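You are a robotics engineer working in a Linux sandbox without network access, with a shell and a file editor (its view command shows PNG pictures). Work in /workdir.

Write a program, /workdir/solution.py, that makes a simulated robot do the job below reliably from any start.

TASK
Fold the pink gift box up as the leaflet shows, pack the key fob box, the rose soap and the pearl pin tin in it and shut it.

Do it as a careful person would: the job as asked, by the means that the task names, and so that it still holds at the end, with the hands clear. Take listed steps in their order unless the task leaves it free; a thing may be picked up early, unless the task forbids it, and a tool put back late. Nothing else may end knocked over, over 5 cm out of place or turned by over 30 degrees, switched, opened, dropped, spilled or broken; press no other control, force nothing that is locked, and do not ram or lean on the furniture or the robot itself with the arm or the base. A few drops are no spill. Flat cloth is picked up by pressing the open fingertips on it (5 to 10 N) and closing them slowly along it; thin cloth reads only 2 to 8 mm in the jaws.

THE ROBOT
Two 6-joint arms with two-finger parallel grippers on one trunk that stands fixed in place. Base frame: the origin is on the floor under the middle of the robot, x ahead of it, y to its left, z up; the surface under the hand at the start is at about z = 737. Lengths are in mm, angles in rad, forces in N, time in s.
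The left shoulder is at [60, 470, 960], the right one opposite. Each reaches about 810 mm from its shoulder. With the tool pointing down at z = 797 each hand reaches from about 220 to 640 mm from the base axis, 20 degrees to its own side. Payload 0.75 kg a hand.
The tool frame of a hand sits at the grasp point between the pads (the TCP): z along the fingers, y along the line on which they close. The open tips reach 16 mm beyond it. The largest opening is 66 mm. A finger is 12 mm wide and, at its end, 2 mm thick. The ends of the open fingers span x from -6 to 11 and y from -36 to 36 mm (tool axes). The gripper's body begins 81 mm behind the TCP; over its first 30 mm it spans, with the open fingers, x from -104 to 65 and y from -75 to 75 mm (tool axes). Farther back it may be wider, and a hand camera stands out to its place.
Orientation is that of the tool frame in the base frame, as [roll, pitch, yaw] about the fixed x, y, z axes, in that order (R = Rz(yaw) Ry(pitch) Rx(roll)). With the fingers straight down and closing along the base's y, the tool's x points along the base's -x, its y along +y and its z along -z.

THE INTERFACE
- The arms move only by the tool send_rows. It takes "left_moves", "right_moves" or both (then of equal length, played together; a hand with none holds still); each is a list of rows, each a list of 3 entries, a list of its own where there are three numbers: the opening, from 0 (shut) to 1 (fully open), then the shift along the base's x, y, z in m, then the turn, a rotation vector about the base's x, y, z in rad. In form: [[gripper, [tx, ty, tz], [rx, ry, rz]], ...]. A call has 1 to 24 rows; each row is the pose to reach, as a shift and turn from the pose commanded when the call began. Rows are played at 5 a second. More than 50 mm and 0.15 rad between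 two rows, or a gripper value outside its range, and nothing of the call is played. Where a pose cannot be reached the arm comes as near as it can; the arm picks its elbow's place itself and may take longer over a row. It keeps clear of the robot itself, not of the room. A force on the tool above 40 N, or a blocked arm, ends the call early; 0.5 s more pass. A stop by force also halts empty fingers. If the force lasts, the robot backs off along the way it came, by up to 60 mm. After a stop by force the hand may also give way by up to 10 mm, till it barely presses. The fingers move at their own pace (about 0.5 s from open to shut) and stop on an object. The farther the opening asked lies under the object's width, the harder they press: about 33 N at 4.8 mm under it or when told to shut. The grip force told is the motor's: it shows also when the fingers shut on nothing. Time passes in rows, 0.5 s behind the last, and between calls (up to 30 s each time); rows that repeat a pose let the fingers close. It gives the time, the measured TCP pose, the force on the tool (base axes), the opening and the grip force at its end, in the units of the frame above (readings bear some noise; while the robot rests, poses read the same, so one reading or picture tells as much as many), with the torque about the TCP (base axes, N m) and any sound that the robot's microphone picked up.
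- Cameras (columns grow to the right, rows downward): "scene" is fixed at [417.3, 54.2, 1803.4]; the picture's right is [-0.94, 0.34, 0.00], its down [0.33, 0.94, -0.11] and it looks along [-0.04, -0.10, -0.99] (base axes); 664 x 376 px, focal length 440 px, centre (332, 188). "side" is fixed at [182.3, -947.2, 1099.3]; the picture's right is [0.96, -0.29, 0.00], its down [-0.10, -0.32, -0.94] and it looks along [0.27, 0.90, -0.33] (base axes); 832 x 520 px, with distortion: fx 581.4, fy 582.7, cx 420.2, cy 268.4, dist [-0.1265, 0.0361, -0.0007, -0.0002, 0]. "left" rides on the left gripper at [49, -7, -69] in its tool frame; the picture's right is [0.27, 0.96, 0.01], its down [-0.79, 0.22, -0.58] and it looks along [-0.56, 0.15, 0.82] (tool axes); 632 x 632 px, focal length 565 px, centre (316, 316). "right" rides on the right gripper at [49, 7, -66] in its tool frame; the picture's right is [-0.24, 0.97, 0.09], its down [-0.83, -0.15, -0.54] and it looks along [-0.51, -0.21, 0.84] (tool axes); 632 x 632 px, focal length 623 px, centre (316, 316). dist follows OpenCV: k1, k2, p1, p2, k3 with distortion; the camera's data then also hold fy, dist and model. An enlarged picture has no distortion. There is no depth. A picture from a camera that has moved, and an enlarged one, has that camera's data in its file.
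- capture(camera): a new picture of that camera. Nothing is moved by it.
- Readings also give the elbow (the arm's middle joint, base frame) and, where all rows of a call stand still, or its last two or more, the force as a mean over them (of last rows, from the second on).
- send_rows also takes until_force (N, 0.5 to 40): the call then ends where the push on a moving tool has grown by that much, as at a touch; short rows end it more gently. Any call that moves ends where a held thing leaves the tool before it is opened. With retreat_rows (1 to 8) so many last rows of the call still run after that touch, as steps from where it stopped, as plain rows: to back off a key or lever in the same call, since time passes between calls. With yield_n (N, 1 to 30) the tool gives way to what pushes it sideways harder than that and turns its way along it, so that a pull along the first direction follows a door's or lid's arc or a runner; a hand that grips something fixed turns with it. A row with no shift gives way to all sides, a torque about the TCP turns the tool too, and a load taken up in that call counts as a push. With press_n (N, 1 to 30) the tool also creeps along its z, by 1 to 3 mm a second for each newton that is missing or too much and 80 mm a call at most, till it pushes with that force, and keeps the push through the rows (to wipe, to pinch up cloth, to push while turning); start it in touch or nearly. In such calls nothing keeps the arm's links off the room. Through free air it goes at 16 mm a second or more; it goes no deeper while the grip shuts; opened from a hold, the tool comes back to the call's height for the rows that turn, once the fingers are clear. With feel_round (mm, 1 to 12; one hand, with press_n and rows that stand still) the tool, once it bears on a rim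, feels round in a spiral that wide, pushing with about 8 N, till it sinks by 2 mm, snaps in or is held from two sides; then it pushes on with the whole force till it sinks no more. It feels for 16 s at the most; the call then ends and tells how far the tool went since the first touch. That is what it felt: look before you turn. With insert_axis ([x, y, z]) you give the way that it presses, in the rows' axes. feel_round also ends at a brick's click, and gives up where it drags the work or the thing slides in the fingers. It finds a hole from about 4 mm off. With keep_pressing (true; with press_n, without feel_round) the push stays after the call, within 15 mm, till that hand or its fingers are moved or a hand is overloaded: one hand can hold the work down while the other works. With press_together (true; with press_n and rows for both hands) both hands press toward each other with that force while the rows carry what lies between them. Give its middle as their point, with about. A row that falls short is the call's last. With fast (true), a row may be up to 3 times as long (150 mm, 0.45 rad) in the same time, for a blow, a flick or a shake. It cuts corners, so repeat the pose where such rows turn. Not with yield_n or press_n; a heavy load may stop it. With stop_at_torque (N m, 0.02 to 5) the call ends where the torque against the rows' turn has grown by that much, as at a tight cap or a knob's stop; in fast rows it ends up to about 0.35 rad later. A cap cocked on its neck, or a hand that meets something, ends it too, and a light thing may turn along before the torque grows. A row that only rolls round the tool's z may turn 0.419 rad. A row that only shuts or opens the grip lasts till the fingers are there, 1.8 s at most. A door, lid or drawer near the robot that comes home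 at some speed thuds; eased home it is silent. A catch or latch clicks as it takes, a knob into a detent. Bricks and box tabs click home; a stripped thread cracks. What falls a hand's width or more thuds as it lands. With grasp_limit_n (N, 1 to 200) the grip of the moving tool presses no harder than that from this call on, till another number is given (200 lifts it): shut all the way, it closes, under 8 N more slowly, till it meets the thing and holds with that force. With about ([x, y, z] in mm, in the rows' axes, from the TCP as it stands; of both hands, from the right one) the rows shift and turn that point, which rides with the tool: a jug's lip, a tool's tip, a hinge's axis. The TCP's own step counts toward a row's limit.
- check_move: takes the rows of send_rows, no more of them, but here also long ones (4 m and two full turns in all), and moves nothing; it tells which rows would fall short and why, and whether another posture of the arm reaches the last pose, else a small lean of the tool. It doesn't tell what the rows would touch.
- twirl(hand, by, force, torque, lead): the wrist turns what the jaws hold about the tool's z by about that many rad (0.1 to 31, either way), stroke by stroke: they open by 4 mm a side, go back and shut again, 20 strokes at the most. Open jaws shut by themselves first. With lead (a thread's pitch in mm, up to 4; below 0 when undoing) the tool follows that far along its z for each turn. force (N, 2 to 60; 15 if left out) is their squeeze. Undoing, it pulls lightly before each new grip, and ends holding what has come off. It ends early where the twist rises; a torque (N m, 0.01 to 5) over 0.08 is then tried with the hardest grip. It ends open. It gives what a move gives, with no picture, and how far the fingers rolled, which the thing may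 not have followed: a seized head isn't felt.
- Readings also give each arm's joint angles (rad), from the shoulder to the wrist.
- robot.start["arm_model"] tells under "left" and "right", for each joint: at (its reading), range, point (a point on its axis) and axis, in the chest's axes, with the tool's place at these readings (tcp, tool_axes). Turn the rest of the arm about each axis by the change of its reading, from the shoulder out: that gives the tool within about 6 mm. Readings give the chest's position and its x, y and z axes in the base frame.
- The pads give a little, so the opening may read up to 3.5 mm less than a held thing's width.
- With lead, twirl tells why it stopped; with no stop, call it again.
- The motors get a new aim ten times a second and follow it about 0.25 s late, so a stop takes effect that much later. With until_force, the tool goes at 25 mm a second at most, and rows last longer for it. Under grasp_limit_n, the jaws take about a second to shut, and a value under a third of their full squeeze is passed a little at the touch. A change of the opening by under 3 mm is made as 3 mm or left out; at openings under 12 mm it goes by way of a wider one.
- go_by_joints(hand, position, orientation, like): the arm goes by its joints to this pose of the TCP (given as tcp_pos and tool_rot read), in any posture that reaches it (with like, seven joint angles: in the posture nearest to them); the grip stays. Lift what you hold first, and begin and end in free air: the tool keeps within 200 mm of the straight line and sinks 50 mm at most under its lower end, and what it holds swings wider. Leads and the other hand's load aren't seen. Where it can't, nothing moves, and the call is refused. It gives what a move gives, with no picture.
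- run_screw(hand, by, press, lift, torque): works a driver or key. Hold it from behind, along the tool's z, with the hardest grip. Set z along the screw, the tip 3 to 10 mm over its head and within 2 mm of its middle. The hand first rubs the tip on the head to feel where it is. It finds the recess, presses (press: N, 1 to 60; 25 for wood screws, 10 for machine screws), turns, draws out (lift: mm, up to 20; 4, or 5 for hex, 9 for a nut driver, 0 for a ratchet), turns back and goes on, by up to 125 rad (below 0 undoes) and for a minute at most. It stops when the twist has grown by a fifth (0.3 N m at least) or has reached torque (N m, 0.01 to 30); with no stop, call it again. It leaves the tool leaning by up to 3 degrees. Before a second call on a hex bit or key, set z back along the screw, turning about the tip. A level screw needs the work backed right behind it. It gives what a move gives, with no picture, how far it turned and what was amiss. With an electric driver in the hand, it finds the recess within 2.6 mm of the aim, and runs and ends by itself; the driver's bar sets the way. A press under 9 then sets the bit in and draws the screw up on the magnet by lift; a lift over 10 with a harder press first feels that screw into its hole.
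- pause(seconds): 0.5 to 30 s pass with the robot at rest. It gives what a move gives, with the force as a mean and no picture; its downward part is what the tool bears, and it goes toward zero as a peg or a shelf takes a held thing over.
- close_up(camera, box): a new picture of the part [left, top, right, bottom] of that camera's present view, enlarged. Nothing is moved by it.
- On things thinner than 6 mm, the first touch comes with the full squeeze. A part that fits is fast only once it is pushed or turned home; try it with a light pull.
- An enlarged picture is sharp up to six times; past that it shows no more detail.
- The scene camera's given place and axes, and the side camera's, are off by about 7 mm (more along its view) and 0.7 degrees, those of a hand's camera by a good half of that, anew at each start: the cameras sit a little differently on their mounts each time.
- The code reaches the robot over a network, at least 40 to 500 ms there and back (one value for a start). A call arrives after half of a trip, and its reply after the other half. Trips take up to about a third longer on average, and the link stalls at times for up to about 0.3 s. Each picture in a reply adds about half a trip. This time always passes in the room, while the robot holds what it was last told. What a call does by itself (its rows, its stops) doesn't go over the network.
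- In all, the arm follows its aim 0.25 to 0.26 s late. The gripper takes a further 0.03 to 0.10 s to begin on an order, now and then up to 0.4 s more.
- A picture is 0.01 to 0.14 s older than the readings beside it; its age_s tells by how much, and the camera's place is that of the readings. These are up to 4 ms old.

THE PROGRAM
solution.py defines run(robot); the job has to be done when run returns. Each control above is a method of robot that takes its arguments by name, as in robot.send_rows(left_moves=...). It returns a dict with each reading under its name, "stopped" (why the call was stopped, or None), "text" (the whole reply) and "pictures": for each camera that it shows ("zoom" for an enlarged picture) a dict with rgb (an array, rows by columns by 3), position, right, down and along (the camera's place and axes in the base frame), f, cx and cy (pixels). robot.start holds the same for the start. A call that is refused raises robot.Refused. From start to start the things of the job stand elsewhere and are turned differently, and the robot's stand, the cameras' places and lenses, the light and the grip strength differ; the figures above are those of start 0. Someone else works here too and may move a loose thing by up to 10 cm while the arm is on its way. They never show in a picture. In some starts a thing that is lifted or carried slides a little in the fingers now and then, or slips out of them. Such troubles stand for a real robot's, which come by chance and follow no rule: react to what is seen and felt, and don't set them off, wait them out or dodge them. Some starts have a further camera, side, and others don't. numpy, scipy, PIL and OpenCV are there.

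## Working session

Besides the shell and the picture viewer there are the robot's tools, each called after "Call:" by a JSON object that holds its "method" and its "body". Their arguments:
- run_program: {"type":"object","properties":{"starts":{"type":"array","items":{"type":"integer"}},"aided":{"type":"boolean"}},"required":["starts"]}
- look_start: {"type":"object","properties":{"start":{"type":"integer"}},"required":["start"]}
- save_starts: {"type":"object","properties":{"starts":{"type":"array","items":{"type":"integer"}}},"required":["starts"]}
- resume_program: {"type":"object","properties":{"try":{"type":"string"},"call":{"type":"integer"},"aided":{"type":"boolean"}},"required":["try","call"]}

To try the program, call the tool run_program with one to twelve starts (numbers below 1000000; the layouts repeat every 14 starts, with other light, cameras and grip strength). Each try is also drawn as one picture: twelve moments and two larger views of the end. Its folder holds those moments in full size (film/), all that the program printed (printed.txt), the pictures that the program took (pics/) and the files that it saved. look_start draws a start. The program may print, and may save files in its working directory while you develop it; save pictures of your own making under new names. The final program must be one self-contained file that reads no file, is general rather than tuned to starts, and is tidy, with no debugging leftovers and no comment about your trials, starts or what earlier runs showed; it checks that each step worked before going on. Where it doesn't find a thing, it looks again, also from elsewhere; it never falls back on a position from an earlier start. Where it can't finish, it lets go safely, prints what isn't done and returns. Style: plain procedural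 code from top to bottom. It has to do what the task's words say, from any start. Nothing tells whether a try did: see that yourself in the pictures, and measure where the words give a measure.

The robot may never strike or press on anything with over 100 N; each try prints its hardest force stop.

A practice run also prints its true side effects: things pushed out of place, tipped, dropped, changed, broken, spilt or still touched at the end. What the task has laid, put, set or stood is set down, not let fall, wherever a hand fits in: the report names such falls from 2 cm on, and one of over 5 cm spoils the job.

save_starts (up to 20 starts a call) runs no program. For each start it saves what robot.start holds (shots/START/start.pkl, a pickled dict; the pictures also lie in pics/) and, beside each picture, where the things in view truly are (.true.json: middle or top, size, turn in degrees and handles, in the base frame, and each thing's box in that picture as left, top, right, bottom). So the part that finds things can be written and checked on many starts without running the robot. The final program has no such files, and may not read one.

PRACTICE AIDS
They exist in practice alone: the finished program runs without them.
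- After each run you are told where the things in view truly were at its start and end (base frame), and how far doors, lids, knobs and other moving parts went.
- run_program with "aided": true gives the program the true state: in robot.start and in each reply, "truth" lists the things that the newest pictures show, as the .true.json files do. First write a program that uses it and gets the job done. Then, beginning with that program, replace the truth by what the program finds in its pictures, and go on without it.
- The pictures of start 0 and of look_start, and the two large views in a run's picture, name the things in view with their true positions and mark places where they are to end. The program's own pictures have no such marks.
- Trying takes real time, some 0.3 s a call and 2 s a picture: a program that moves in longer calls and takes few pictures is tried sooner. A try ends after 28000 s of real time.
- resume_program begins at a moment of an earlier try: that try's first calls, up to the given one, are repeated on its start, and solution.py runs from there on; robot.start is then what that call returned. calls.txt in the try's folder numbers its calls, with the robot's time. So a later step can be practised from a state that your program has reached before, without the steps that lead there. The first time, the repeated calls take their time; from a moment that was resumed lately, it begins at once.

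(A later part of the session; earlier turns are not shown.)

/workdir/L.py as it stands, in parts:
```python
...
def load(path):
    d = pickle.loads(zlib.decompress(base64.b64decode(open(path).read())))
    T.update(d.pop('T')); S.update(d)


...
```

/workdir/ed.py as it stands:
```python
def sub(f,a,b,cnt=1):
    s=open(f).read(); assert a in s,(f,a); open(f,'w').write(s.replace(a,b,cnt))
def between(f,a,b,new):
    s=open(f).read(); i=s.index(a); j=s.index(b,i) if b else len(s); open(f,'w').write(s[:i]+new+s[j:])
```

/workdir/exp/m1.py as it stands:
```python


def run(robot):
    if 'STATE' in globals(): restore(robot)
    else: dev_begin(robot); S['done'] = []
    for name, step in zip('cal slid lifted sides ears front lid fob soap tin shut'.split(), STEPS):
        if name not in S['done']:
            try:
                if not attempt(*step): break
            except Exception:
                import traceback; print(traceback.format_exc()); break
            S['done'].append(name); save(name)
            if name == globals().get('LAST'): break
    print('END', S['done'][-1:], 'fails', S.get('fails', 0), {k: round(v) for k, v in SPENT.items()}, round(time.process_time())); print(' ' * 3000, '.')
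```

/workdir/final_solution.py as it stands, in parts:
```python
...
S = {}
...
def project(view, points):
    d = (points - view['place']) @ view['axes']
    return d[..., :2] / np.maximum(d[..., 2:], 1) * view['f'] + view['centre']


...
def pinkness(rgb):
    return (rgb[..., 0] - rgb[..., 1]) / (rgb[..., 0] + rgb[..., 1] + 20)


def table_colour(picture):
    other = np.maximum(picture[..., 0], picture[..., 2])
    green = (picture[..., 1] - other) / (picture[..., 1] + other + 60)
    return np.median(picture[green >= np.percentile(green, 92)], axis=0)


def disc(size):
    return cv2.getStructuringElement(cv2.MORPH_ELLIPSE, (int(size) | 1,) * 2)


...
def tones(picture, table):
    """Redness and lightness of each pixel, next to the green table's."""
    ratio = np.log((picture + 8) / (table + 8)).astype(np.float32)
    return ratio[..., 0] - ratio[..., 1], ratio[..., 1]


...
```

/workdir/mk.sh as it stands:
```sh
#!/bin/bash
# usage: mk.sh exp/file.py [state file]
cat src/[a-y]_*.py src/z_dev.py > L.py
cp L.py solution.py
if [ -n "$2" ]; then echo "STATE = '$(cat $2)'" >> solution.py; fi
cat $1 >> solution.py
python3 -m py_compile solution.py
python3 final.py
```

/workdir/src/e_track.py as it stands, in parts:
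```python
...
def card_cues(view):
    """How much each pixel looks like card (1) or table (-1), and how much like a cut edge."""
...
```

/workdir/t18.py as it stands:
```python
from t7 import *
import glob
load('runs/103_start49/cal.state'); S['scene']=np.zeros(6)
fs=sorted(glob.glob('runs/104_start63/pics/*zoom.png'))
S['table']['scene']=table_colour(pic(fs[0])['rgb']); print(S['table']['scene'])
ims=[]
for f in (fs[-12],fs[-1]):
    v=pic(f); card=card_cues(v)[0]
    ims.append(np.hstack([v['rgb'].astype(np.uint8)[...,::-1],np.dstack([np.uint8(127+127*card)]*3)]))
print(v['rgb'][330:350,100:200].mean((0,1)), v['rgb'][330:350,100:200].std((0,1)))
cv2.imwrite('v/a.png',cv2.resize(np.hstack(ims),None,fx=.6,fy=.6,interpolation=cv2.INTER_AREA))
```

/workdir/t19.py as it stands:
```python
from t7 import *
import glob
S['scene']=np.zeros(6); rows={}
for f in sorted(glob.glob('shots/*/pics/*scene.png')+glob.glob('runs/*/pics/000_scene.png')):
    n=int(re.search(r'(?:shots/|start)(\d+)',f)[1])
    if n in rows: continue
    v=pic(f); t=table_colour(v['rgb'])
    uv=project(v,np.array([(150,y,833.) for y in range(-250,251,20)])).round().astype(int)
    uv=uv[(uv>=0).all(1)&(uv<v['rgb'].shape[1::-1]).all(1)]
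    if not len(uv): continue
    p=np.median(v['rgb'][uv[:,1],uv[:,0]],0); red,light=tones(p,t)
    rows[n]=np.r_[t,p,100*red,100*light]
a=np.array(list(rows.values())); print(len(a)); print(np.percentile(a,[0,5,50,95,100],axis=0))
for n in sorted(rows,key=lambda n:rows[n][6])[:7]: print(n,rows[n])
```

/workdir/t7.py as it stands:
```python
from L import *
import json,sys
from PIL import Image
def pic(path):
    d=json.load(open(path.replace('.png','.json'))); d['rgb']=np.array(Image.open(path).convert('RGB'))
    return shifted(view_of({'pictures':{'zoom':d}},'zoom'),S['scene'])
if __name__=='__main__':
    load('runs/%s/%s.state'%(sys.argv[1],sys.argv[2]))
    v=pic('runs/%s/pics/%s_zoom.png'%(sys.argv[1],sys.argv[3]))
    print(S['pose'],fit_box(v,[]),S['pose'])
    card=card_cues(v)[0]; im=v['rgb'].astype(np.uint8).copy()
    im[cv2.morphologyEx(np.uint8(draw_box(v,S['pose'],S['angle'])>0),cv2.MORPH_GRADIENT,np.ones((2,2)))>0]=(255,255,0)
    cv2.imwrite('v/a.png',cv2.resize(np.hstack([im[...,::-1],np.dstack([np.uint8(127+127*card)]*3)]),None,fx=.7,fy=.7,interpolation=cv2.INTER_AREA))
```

View /workdir/v/a.png

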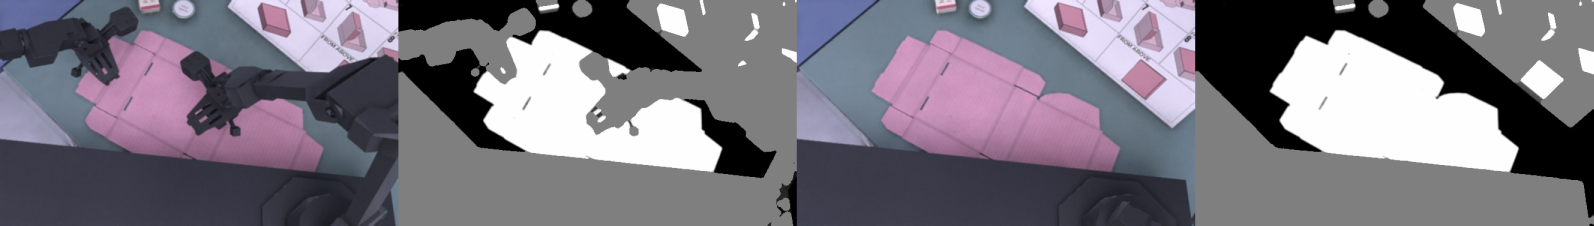

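```bash
cd /workdir && grep -n "robot = " -B4 -A3 src/e_track.py && cat > t20.py <<'E'
from t7 import *
import glob
from multiprocessing import Pool
load('runs/103_start49/cal.state'); S['scene']=np.zeros(6)
def old(view):
    scale = view['f'] / np.linalg.norm(view['place'] - S['pose'][:3])
    pink = pinkness(view['rgb'])
    low, high = np.percentile(pink, (10, 94))
    card = np.clip((2 * pink - low - high) / (high - low) * 1.3, -1, 1).astype(np.float32)
    neither = (np.abs(card) < 0.7) | (view['rgb'].max(2) < 0.47 * S['table'][view['camera']][1])
    return card*(1 - cv2.morphologyEx(np.uint8(neither), cv2.MORPH_OPEN, disc(11 * scale + 4)))
def one(d):
    fs=sorted(glob.glob(d+'/pics/*zoom.png'))
    S['table']['scene']=table_colour(pic(fs[0])['rgb'])
    best=None
    for f in fs[3::3]:
        v=pic(f); a,b=old(v),card_cues(v)[0]
        near=cv2.dilate(np.uint8(a>0.7),disc(21))>0
        n=((a!=b)&near).sum()
        if best is None or n>best[0]:
            im=v['rgb'].astype(np.uint8)[...,::-1].copy(); im[a!=b]=(0,255,255); best=(n,f,im)
    return best
r=Pool(4).map(one,sorted(glob.glob('runs/10[34]_*')+glob.glob('runs/094_*')))
r.sort(key=lambda x:-x[0])
for x in r: print(x[0],x[1])
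ims=[cv2.resize(x[2],(531,300)) for x in r[:6]]
cv2.imwrite('v/a.png',np.vstack([np.hstack(ims[:3]),np.hstack(ims[3:])]))
E
python3 t20.py
```

```text
79-    low, high = np.percentile(pink, (10, 94))
80-    card = np.clip((2 * pink - low - high) / (high - low) * 1.3, -1, 1).astype(np.float32)
81-    table = S['table'][view['camera']]
82-    red, light = tones(view['rgb'], table)
83:    robot = (view['rgb'].max(2) < 0.47 * table[1]) | (card < 0) & (red > 0.06) & (light < -0.25)
84-    neither = (np.abs(card) < 0.7) | robot
85-    known = 1 - cv2.morphologyEx(np.uint8(neither), cv2.MORPH_OPEN, disc(11 * scale + 4))
86-    ridge = cv2.morphologyEx(grey, cv2.MORPH_CLOSE, disc(4 * scale + 4)) - cv2.morphologyEx(grey, cv2.MORPH_OPEN, disc(4 * scale + 4))
1283 runs/094_start51/pics/512_zoom.png
1145 runs/104_start63/pics/186_zoom.png
1006 runs/103_start51/pics/550_zoom.png
972 runs/103_start49/pics/384_zoom.png
872 runs/094_start53/pics/406_zoom.png
674 runs/103_start46/pics/202_zoom.png
651 runs/104_start59/pics/530_zoom.png
253 runs/094_start50/pics/264_zoom.png
219 runs/094_start54/pics/597_zoom.png
210 runs/104_start57/pics/238_zoom.png
174 runs/094_start52/pics/126_zoom.png
165 runs/103_start47/pics/510_zoom.png
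165 runs/104_start58/pics/062_zoom.png
130 runs/094_start55/pics/278_zoom.png
110 runs/104_start56/pics/214_zoom.png
107 runs/103_start54/pics/325_zoom.png
92 runs/094_start49/pics/046_zoom.png
88 runs/103_start48/pics/389_zoom.png
78 runs/104_start65/pics/421_zoom.png
```

View /workdir/v/a.png

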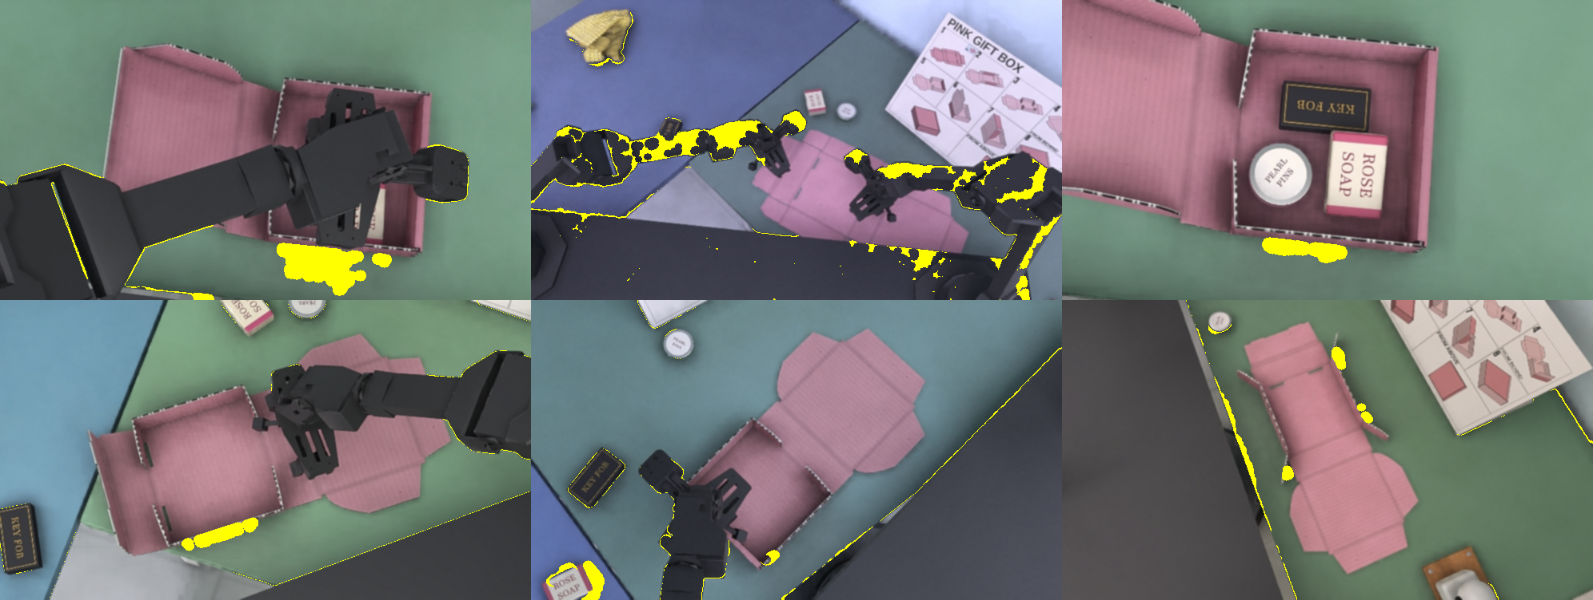

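```bash
cd /workdir && cat > t21.py <<'E'
from t7 import *
import glob,re
load('runs/103_start49/cal.state'); S['scene']=np.zeros(6)
for f,box in (('094_start51/pics/512',(280,248,360,270)),('103_start51/pics/550',(205,240,280,256)),('103_start49/pics/384',(200,228,240,240)),('104_start63/pics/186',(130,122,200,145)),('104_start63/pics/186',(360,168,400,178)),('104_start63/pics/186',(385,252,405,266))):
    d='runs/'+f.split('/')[0]; fs=sorted(glob.glob(d+'/pics/*zoom.png')); t=table_colour(pic(fs[0])['rgb'])
    v=pic('runs/'+f+'_zoom.png'); k=v['rgb'].shape[1]/531; l,u,r,b=(np.array(box)*k).astype(int)
    red,light=tones(v['rgb'][u:b,l:r],t)
    print(f,np.percentile(red,[10,50,90]).round(3)*100,np.percentile(light,[10,50,90]).round(3)*100)
rows={}
for f in sorted(glob.glob('runs/*/pics/*zoom.png')):
    n=int(re.search(r'start(\d+)',f)[1])
    if n in rows or int(f[5:8])<80: continue
    v=pic(f); t=table_colour(v['rgb'])
    try: w=pic(f.rsplit('/',1)[0]+'/000_scene.png')
    except Exception: continue
    uv=project(w,np.array([(150,y,833.) for y in range(-250,251,20)])).round().astype(int)
    uv=uv[(uv>=0).all(1)&(uv<w['rgb'].shape[1::-1]).all(1)]
    if not len(uv): continue
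    p=np.median(w['rgb'][uv[:,1],uv[:,0]],0); red,light=tones(p,t)
    low,high=np.percentile(pinkness(v['rgb']),(10,94))
    rows[n]=np.r_[100*red,100*light,100*(2*pinkness(p)-low-high)/(high-low)*1.3,100*p.max()/t[1]]
for n in sorted(rows,key=lambda n:rows[n][2])[:12]: print(n,rows[n])
E
python3 t21.py; python3 t19.py
```

```text
094_start51/pics/512 [ 6.5  7.3 12. ] [-42.  -29.1 -26.6]
103_start51/pics/550 [ 6.8  7.5 54.8] [-56.5 -34.  -26.9]
103_start49/pics/384 [ 7.1 12.6 53.6] [-60.1 -40.8 -24.6]
104_start63/pics/186 [ 3.8 10.1 15. ] [-82.4 -75.6  -5.9]
104_start63/pics/186 [ 8.1  9.5 11.3] [-95.1 -70.1 -58.1]
104_start63/pics/186 [ 9.5 10.2 11.3] [-82.3 -74.9 -71.7]
63 [ 11.6 -49.4 -59.2  71.7]
48 [ 13.3 -66.1 -49.8  51.4]
16 [ 15.  -80.6 -49.4  42.2]
15 [ 14.9 -66.3 -49.3  49.4]
37 [ 15.1 -75.3 -44.7  45.2]
56 [ 15.8 -77.  -41.4  48.8]
44 [ 16.3 -45.2 -41.   61.1]
57 [ 15.5 -53.7 -40.8  58.5]
0 [ 15.1 -77.  -39.7  47.4]
500005 [ 16.2 -57.9 -37.5  55.7]
28 [ 16.  -43.7 -35.6  65. ]
43 [ 16.9 -62.5 -34.9  54.7]
108
[[ 75.1 101.5  83.4  50.1  55.2  54.5  10.9 -84.7]
 [ 84.2 111.8  99.   59.2  59.6  62.4  13.6 -76.8]
 [115.2 142.3 126.8  74.1  75.8  78.5  18.3 -58.4]
 [146.  178.8 155.6  92.6  94.1  97.5  24.5 -41.7]
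 [171.5 203.6 179.9 116.4 118.2 107.7  28.7 -31.4]]
63 [116.8 132.4 145.   66.1  66.7  82.   10.9 -63.1]
1013 [117.4 131.4 138.4  71.1  70.8  82.9  11.  -57. ]
1002 [113.6 135.9 128.1  75.6  79.2  86.3  12.6 -50.1]
18 [121.  151.1 143.4  88.4  96.2 102.6  13.2 -42.4]
1003 [122.7 137.6 126.2  73.   70.9  75.9  13.4 -61.3]
48 [146.3 162.4 148.   90.5  87.   88.   13.5 -58.4]
21 [138.8 154.6 134.9  88.7  85.3  84.1  13.8 -55.5]
```

```bash
cd /workdir && python3 - <<'E'
from ed import *
sub('src/e_track.py',"(red > 0.06) & (light < -0.25)","(red > 0.06) & (light < -0.45)",1)
E
./mk.sh exp/m1.py; python3 t18.py; cp v/a.png v/b.png; python3 t20.py | head -7
```

```text
[100.1 114.4 126.3]
[60.9 61.4 75.3] [0.8 0.8 0.8]
1126 runs/104_start63/pics/186_zoom.png
169 runs/103_start51/pics/296_zoom.png
148 runs/103_start46/pics/234_zoom.png
144 runs/094_start53/pics/406_zoom.png
130 runs/094_start55/pics/278_zoom.png
116 runs/094_start50/pics/295_zoom.png
106 runs/094_start52/pics/060_zoom.png
```

View /workdir/v/b.png

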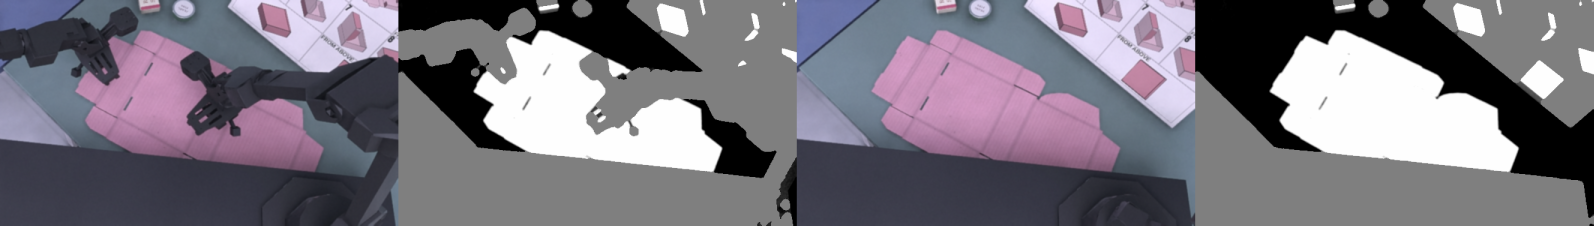

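```bash
cd /workdir && cp final_solution.py solution.py && wc -l solution.py && python3 -c "import solution" && grep -c DEV solution.py; cat src/j_run.py src/i_shut.py
```

```text
1903 solution.py
0


# ---------------------------------------------------------------- the job

def survey():
    """Find the flat box, calibrate on it while it lies still, and find the gifts."""
    park(*HANDS)
    S.update(scene=np.zeros(6), offset={h: np.zeros(6) for h in HANDS}, mount={}, gifts={})
    pose, view = find_blank(TABLE)
    S['pose'], S['table']['scene'] = pose, table_colour(view['rgb'])
    calibrate(pose, view)
    x, f, n = S.pop('debug'); print(n, np.abs(f).max()); mark_truth()  # DEV
    pose = S['pose']
    look()
    require(np.linalg.norm(S['pose'] - pose) < 6, 'the box has been moved')
    for name in (SOAP, TIN, FOB):
        find_gift(name)


def withdraw():
    """Set down or let go of whatever the hands hold, and take them out of the way."""
    lower, upper = sorted(HANDS, key=lambda h: tip_now(h)[2])
    for h in (upper, upper, lower, lower, upper):
        try:
            take_over(h)
            tip, R = aim(h)
            if S['carrier'] == h:
                S['carrier'] = None
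                push(h, np.r_[tip[:2], S['pose'][2] + 8], speed=30)
                tip = aim(h)[0]
            if tip[2] < TABLE + 280:
                push(h, to(grip=1), to(), to(), to(), tip - 45 * R[:, 2], grasp_limit_n=200)
                move(h, np.r_[aim(h)[0][:2] - 25 * heading(h, tip)[:2], max(tip[2] + 50, TABLE + 110)])
            park(h)
        except (RuntimeError, S['robot'].Refused) as trouble:
            print('Withdrawing the %s hand: %s' % (h, trouble))


def attempt(label, job, *arguments):
    """Do one step of the job, beginning again from a fresh look where it fails. Tells whether it is done."""
    for _ in range(4):
        try:
            job(*arguments)
            return True
        except (RuntimeError, ValueError, cv2.error, S['robot'].Refused) as trouble:
            failure(trouble)  # DEV
            print('Could not %s: %s' % (label, trouble))
            withdraw()
    return False


STEPS = [('find the box and the gifts', survey), ('bring the box within reach', slide_blank),
         ('lift the sides', lift_sides), ('square the sides', square_sides), ('fold the ears in', fold_ears),
         ('lock the front wall', lock_front), ('crease the back wall, the wings and the flap', crease_lid),
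         *[('pack the ' + name, pack, name) for name in GIFTS], ('shut the lid', shut_lid)]


def run(robot):
    begin(robot)
    for number, step in enumerate(STEPS):
        if not attempt(*step):
            print('Not done: ' + '; '.join(step[0] for step in STEPS[number:]))
            return
    print('The box is folded, packed and shut.')

# ---------------------------------------------------------------- shutting

def leaning(degrees):
    """Axes of fingers that close along the box and lean toward the lid's side by so much."""
    return frame(-way(0, *polar(1, 90 - degrees)), way(1, 0))


def on_lid(back, lid, s):
    return [81.7, 1.5] + polar(52.9, back) + polar(s, back + lid) + polar(2.5, back + lid - 90)


def on_flap(gape, flap, r):
    return [81.7, 54.4] + polar(152.6, 180 - gape) + polar(r, 180 - gape + flap) + polar(2.5, 90 - gape + flap)


def behind_lid(back, lid, s, lean=42, gap=60):
    """Pose and grip of a hand whose upper finger lies on the lid's outside, s from its crease."""
    return at(0, *on_lid(back, lid, s) + polar(gap / 2, -lean)), leaning(lean), gap / OPENING


def swing_lid(h):
    """Push the lid up by its free end, then near its crease, so that the back wall stands before the lid bends.

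    A lid that is creased already is pushed right at the crease. Gives the way points that bring the lid further down."""
    back, lid = S['angle']['back'], S['angle']['lid']
    rise = max(0, 90 - back - lid)
    if lid < 22:
        marks = [(back, lid, 135, 42, 60), (back + 0.6 * rise, lid + 0.4 * rise, 120, 42, 60),
                 (82, lid + 12, 33, 42, 60), (89, 45, 42, 42, 60), (90, 64, 45, 35, 54)]
    else:
        marks = [(42, 45, 6, 50, 0), (88, 45, 2, 50, 0), (88, 30, 22, 46, 20), (90, 52, 36, 42, 42), (90, 64, 45, 35, 54)]
    poses = [behind_lid(*row) for row in [marks[0], *steps(*marks, size=12), (90, 69, 45, 33, 53), (90, 78, 45, 26, 50)]]
    change = easiest(h, [p[:2] for p in poses[::2]])
    path = [to(p, R @ change, grip) for p, R, grip in poses]
    start = path[0][0] + way(0, 55, -12)
    hover(h, start, *path[0][1:3], height=80)
    move(h, start, path[0][0] + way(0, 8, -12 * (lid < 22)))
    push(h, *path[1:-2], speed=90)
    S['angle'].update(back=90, lid=64)
    S['swung'] = True
    for _ in range(2):
        require(np.linalg.norm(tip_now(h) - aim(h)[0]) < 22, 'the lid does not swing over the tray')
        together(40, HANDS, left=[to()], right=[to()])
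    tr('over', h, OTHER[h])  # DEV
    return path[-3:]


def tuck_flap(front, rear, lowering, deeper):
    """Fold the flap in past the front wall, and go down with it as the other hand lowers the lid.

    Tells whether the flap and the wings are then inside."""
    insist(rear, lowering[0])
    move(front, *[at(0, *on_flap(26, 56, 35)) + z * Z for z in (28, 14)])
    tr('above', rear, front)  # DEV
    push(front, *[at(0, *on_flap(*row)) for row in steps((28, 56, 35), (26, 61, 35), (25, 82, 32))], speed=40)
    for angle in (95, 108, 114, 114):
        together(40, HANDS, **{front: [at(0, *on_flap(24.5, angle, 29))], rear: [to()]})
    tr('folded', rear, front)  # DEV
    for row, (tip, R, grip, _) in zip(((19, 110, 29), (13.5, 103, 29)), lowering[1:]):
        together(25, **{front: [at(0, *on_flap(*row))], rear: [to(tip - deeper * Z, R, grip)]})
        tr('tucked', rear, front)  # DEV
        if tip_now(front)[2] > aim(front)[0][2] + 9:
            break
    insist(rear, to())
    push(rear, to())
    relax(front)
    move(front, at(0, -92, 72), at(0, -150, 130), speed=100)
    tr('released', rear, front)  # DEV
    S['angle'].update(back=88, lid=79, flap=80)
    look('flap', *WINGS)
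    return not under(70, 'flap') + under(50, *WINGS)


def gape():
    """How many degrees the lid stands open, as a hand's camera sees it from the box's side."""
    h, target = roles()[0], at(0, 0, 40)
    place, axes = S['mount'][h]
    sight, toward = axes @ unit([0, -0.15, 1]), unit(way(-near_side(), 0.25, -1.1))
    R = frame(toward, way(near_side(), -0.6)) @ frame(sight, X).T
    hover(h, target - 340 * toward + R @ (TIP - place), R, 1, height=0)
    qs(h, *aim(h))  # DEV
    S['angle'].update(back=88, lid=90, flap=90)
    off_card = fit_box(hand_view(h), LID)
    tr('gape %.3f %s' % (off_card, np.round([S['angle'][k] for k in LID])))  # DEV
    park(h)
    require(off_card < 0.05, 'the box does not look as it should')
    return 180 - S['angle']['back'] - S['angle']['lid']


def front_axes(degrees):
    """Axes of the hand that works at the front wall, leaning so, and turned as suits all its work there."""
    work = [(at(0, -85, 32), leaning(-45)), (at(0, -85, 120), leaning(-28)), (at(0, -55, 56), leaning(-10))]
    return leaning(degrees) @ easiest(roles()[0], work)


def press_lid(h):
    """Press the lid's front down till it is flush with the walls."""
    for z in (75, 62, 57, 56, 56):
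        if z == 75 or felt(h) < 20:
            insist(h, at(0, -52, z))
    tr('pressed', h, OTHER[h])  # DEV
    relax(h)
    move(h, at(0, -60, 130))


def lower_lid():
    """One hand swings the lid over the tray, the other folds its flap in behind the front wall."""
    front, rear = roles()
    if S['swung']:
        S['angle'].update(back=55, lid=48, flap=56)
        look('back')
    else:
        look(*LID)
    stopping, tucking, pressing = [front_axes(lean) for lean in (-45, -28, -15)]
    hover(front, at(0, -130, 32), stopping, 0, height=60)
    move(front, at(0, -125, 34), at(0, -100, 32), at(0, -85, 32))
    lowering, pose = swing_lid(rear), S['pose']
    relax(front)
    move(front, at(0, -135, 45), to(at(0, -150, 130), tucking))
    for give, deeper in ((3, 2), (6, 6), (3, 8)):  # how far the box is taken to give way, and how much lower the lid is pushed
        S['pose'] = pose + np.r_[way(0, give), 0]
        if tuck_flap(front, rear, lowering, deeper):
            break
    else:
        raise RuntimeError('the flap or a wing stays outside')
    move(front, to(at(0, -50, 130), pressing))
    press_lid(front)
    relax(rear)
    move(rear, aim(rear)[0] + way(0, 30, 70))
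    park(rear)


def shut_lid():
    """Lower the lid if the gifts are still to be seen, and press it till it lies flush."""
    if S['angle']['lid'] < 75 or card_seen(at(0, 0), 120) < 0.7:
        lower_lid()
    for _ in range(3):
        if gape() < 4:
            return
        require(S['angle']['back'] + S['angle']['lid'] > 162, 'the lid has sprung open')
        hover(roles()[0], at(0, -52, 130), front_axes(-15), 0, height=0)
        press_lid(roles()[0])
    raise RuntimeError('the lid stays ajar')
```

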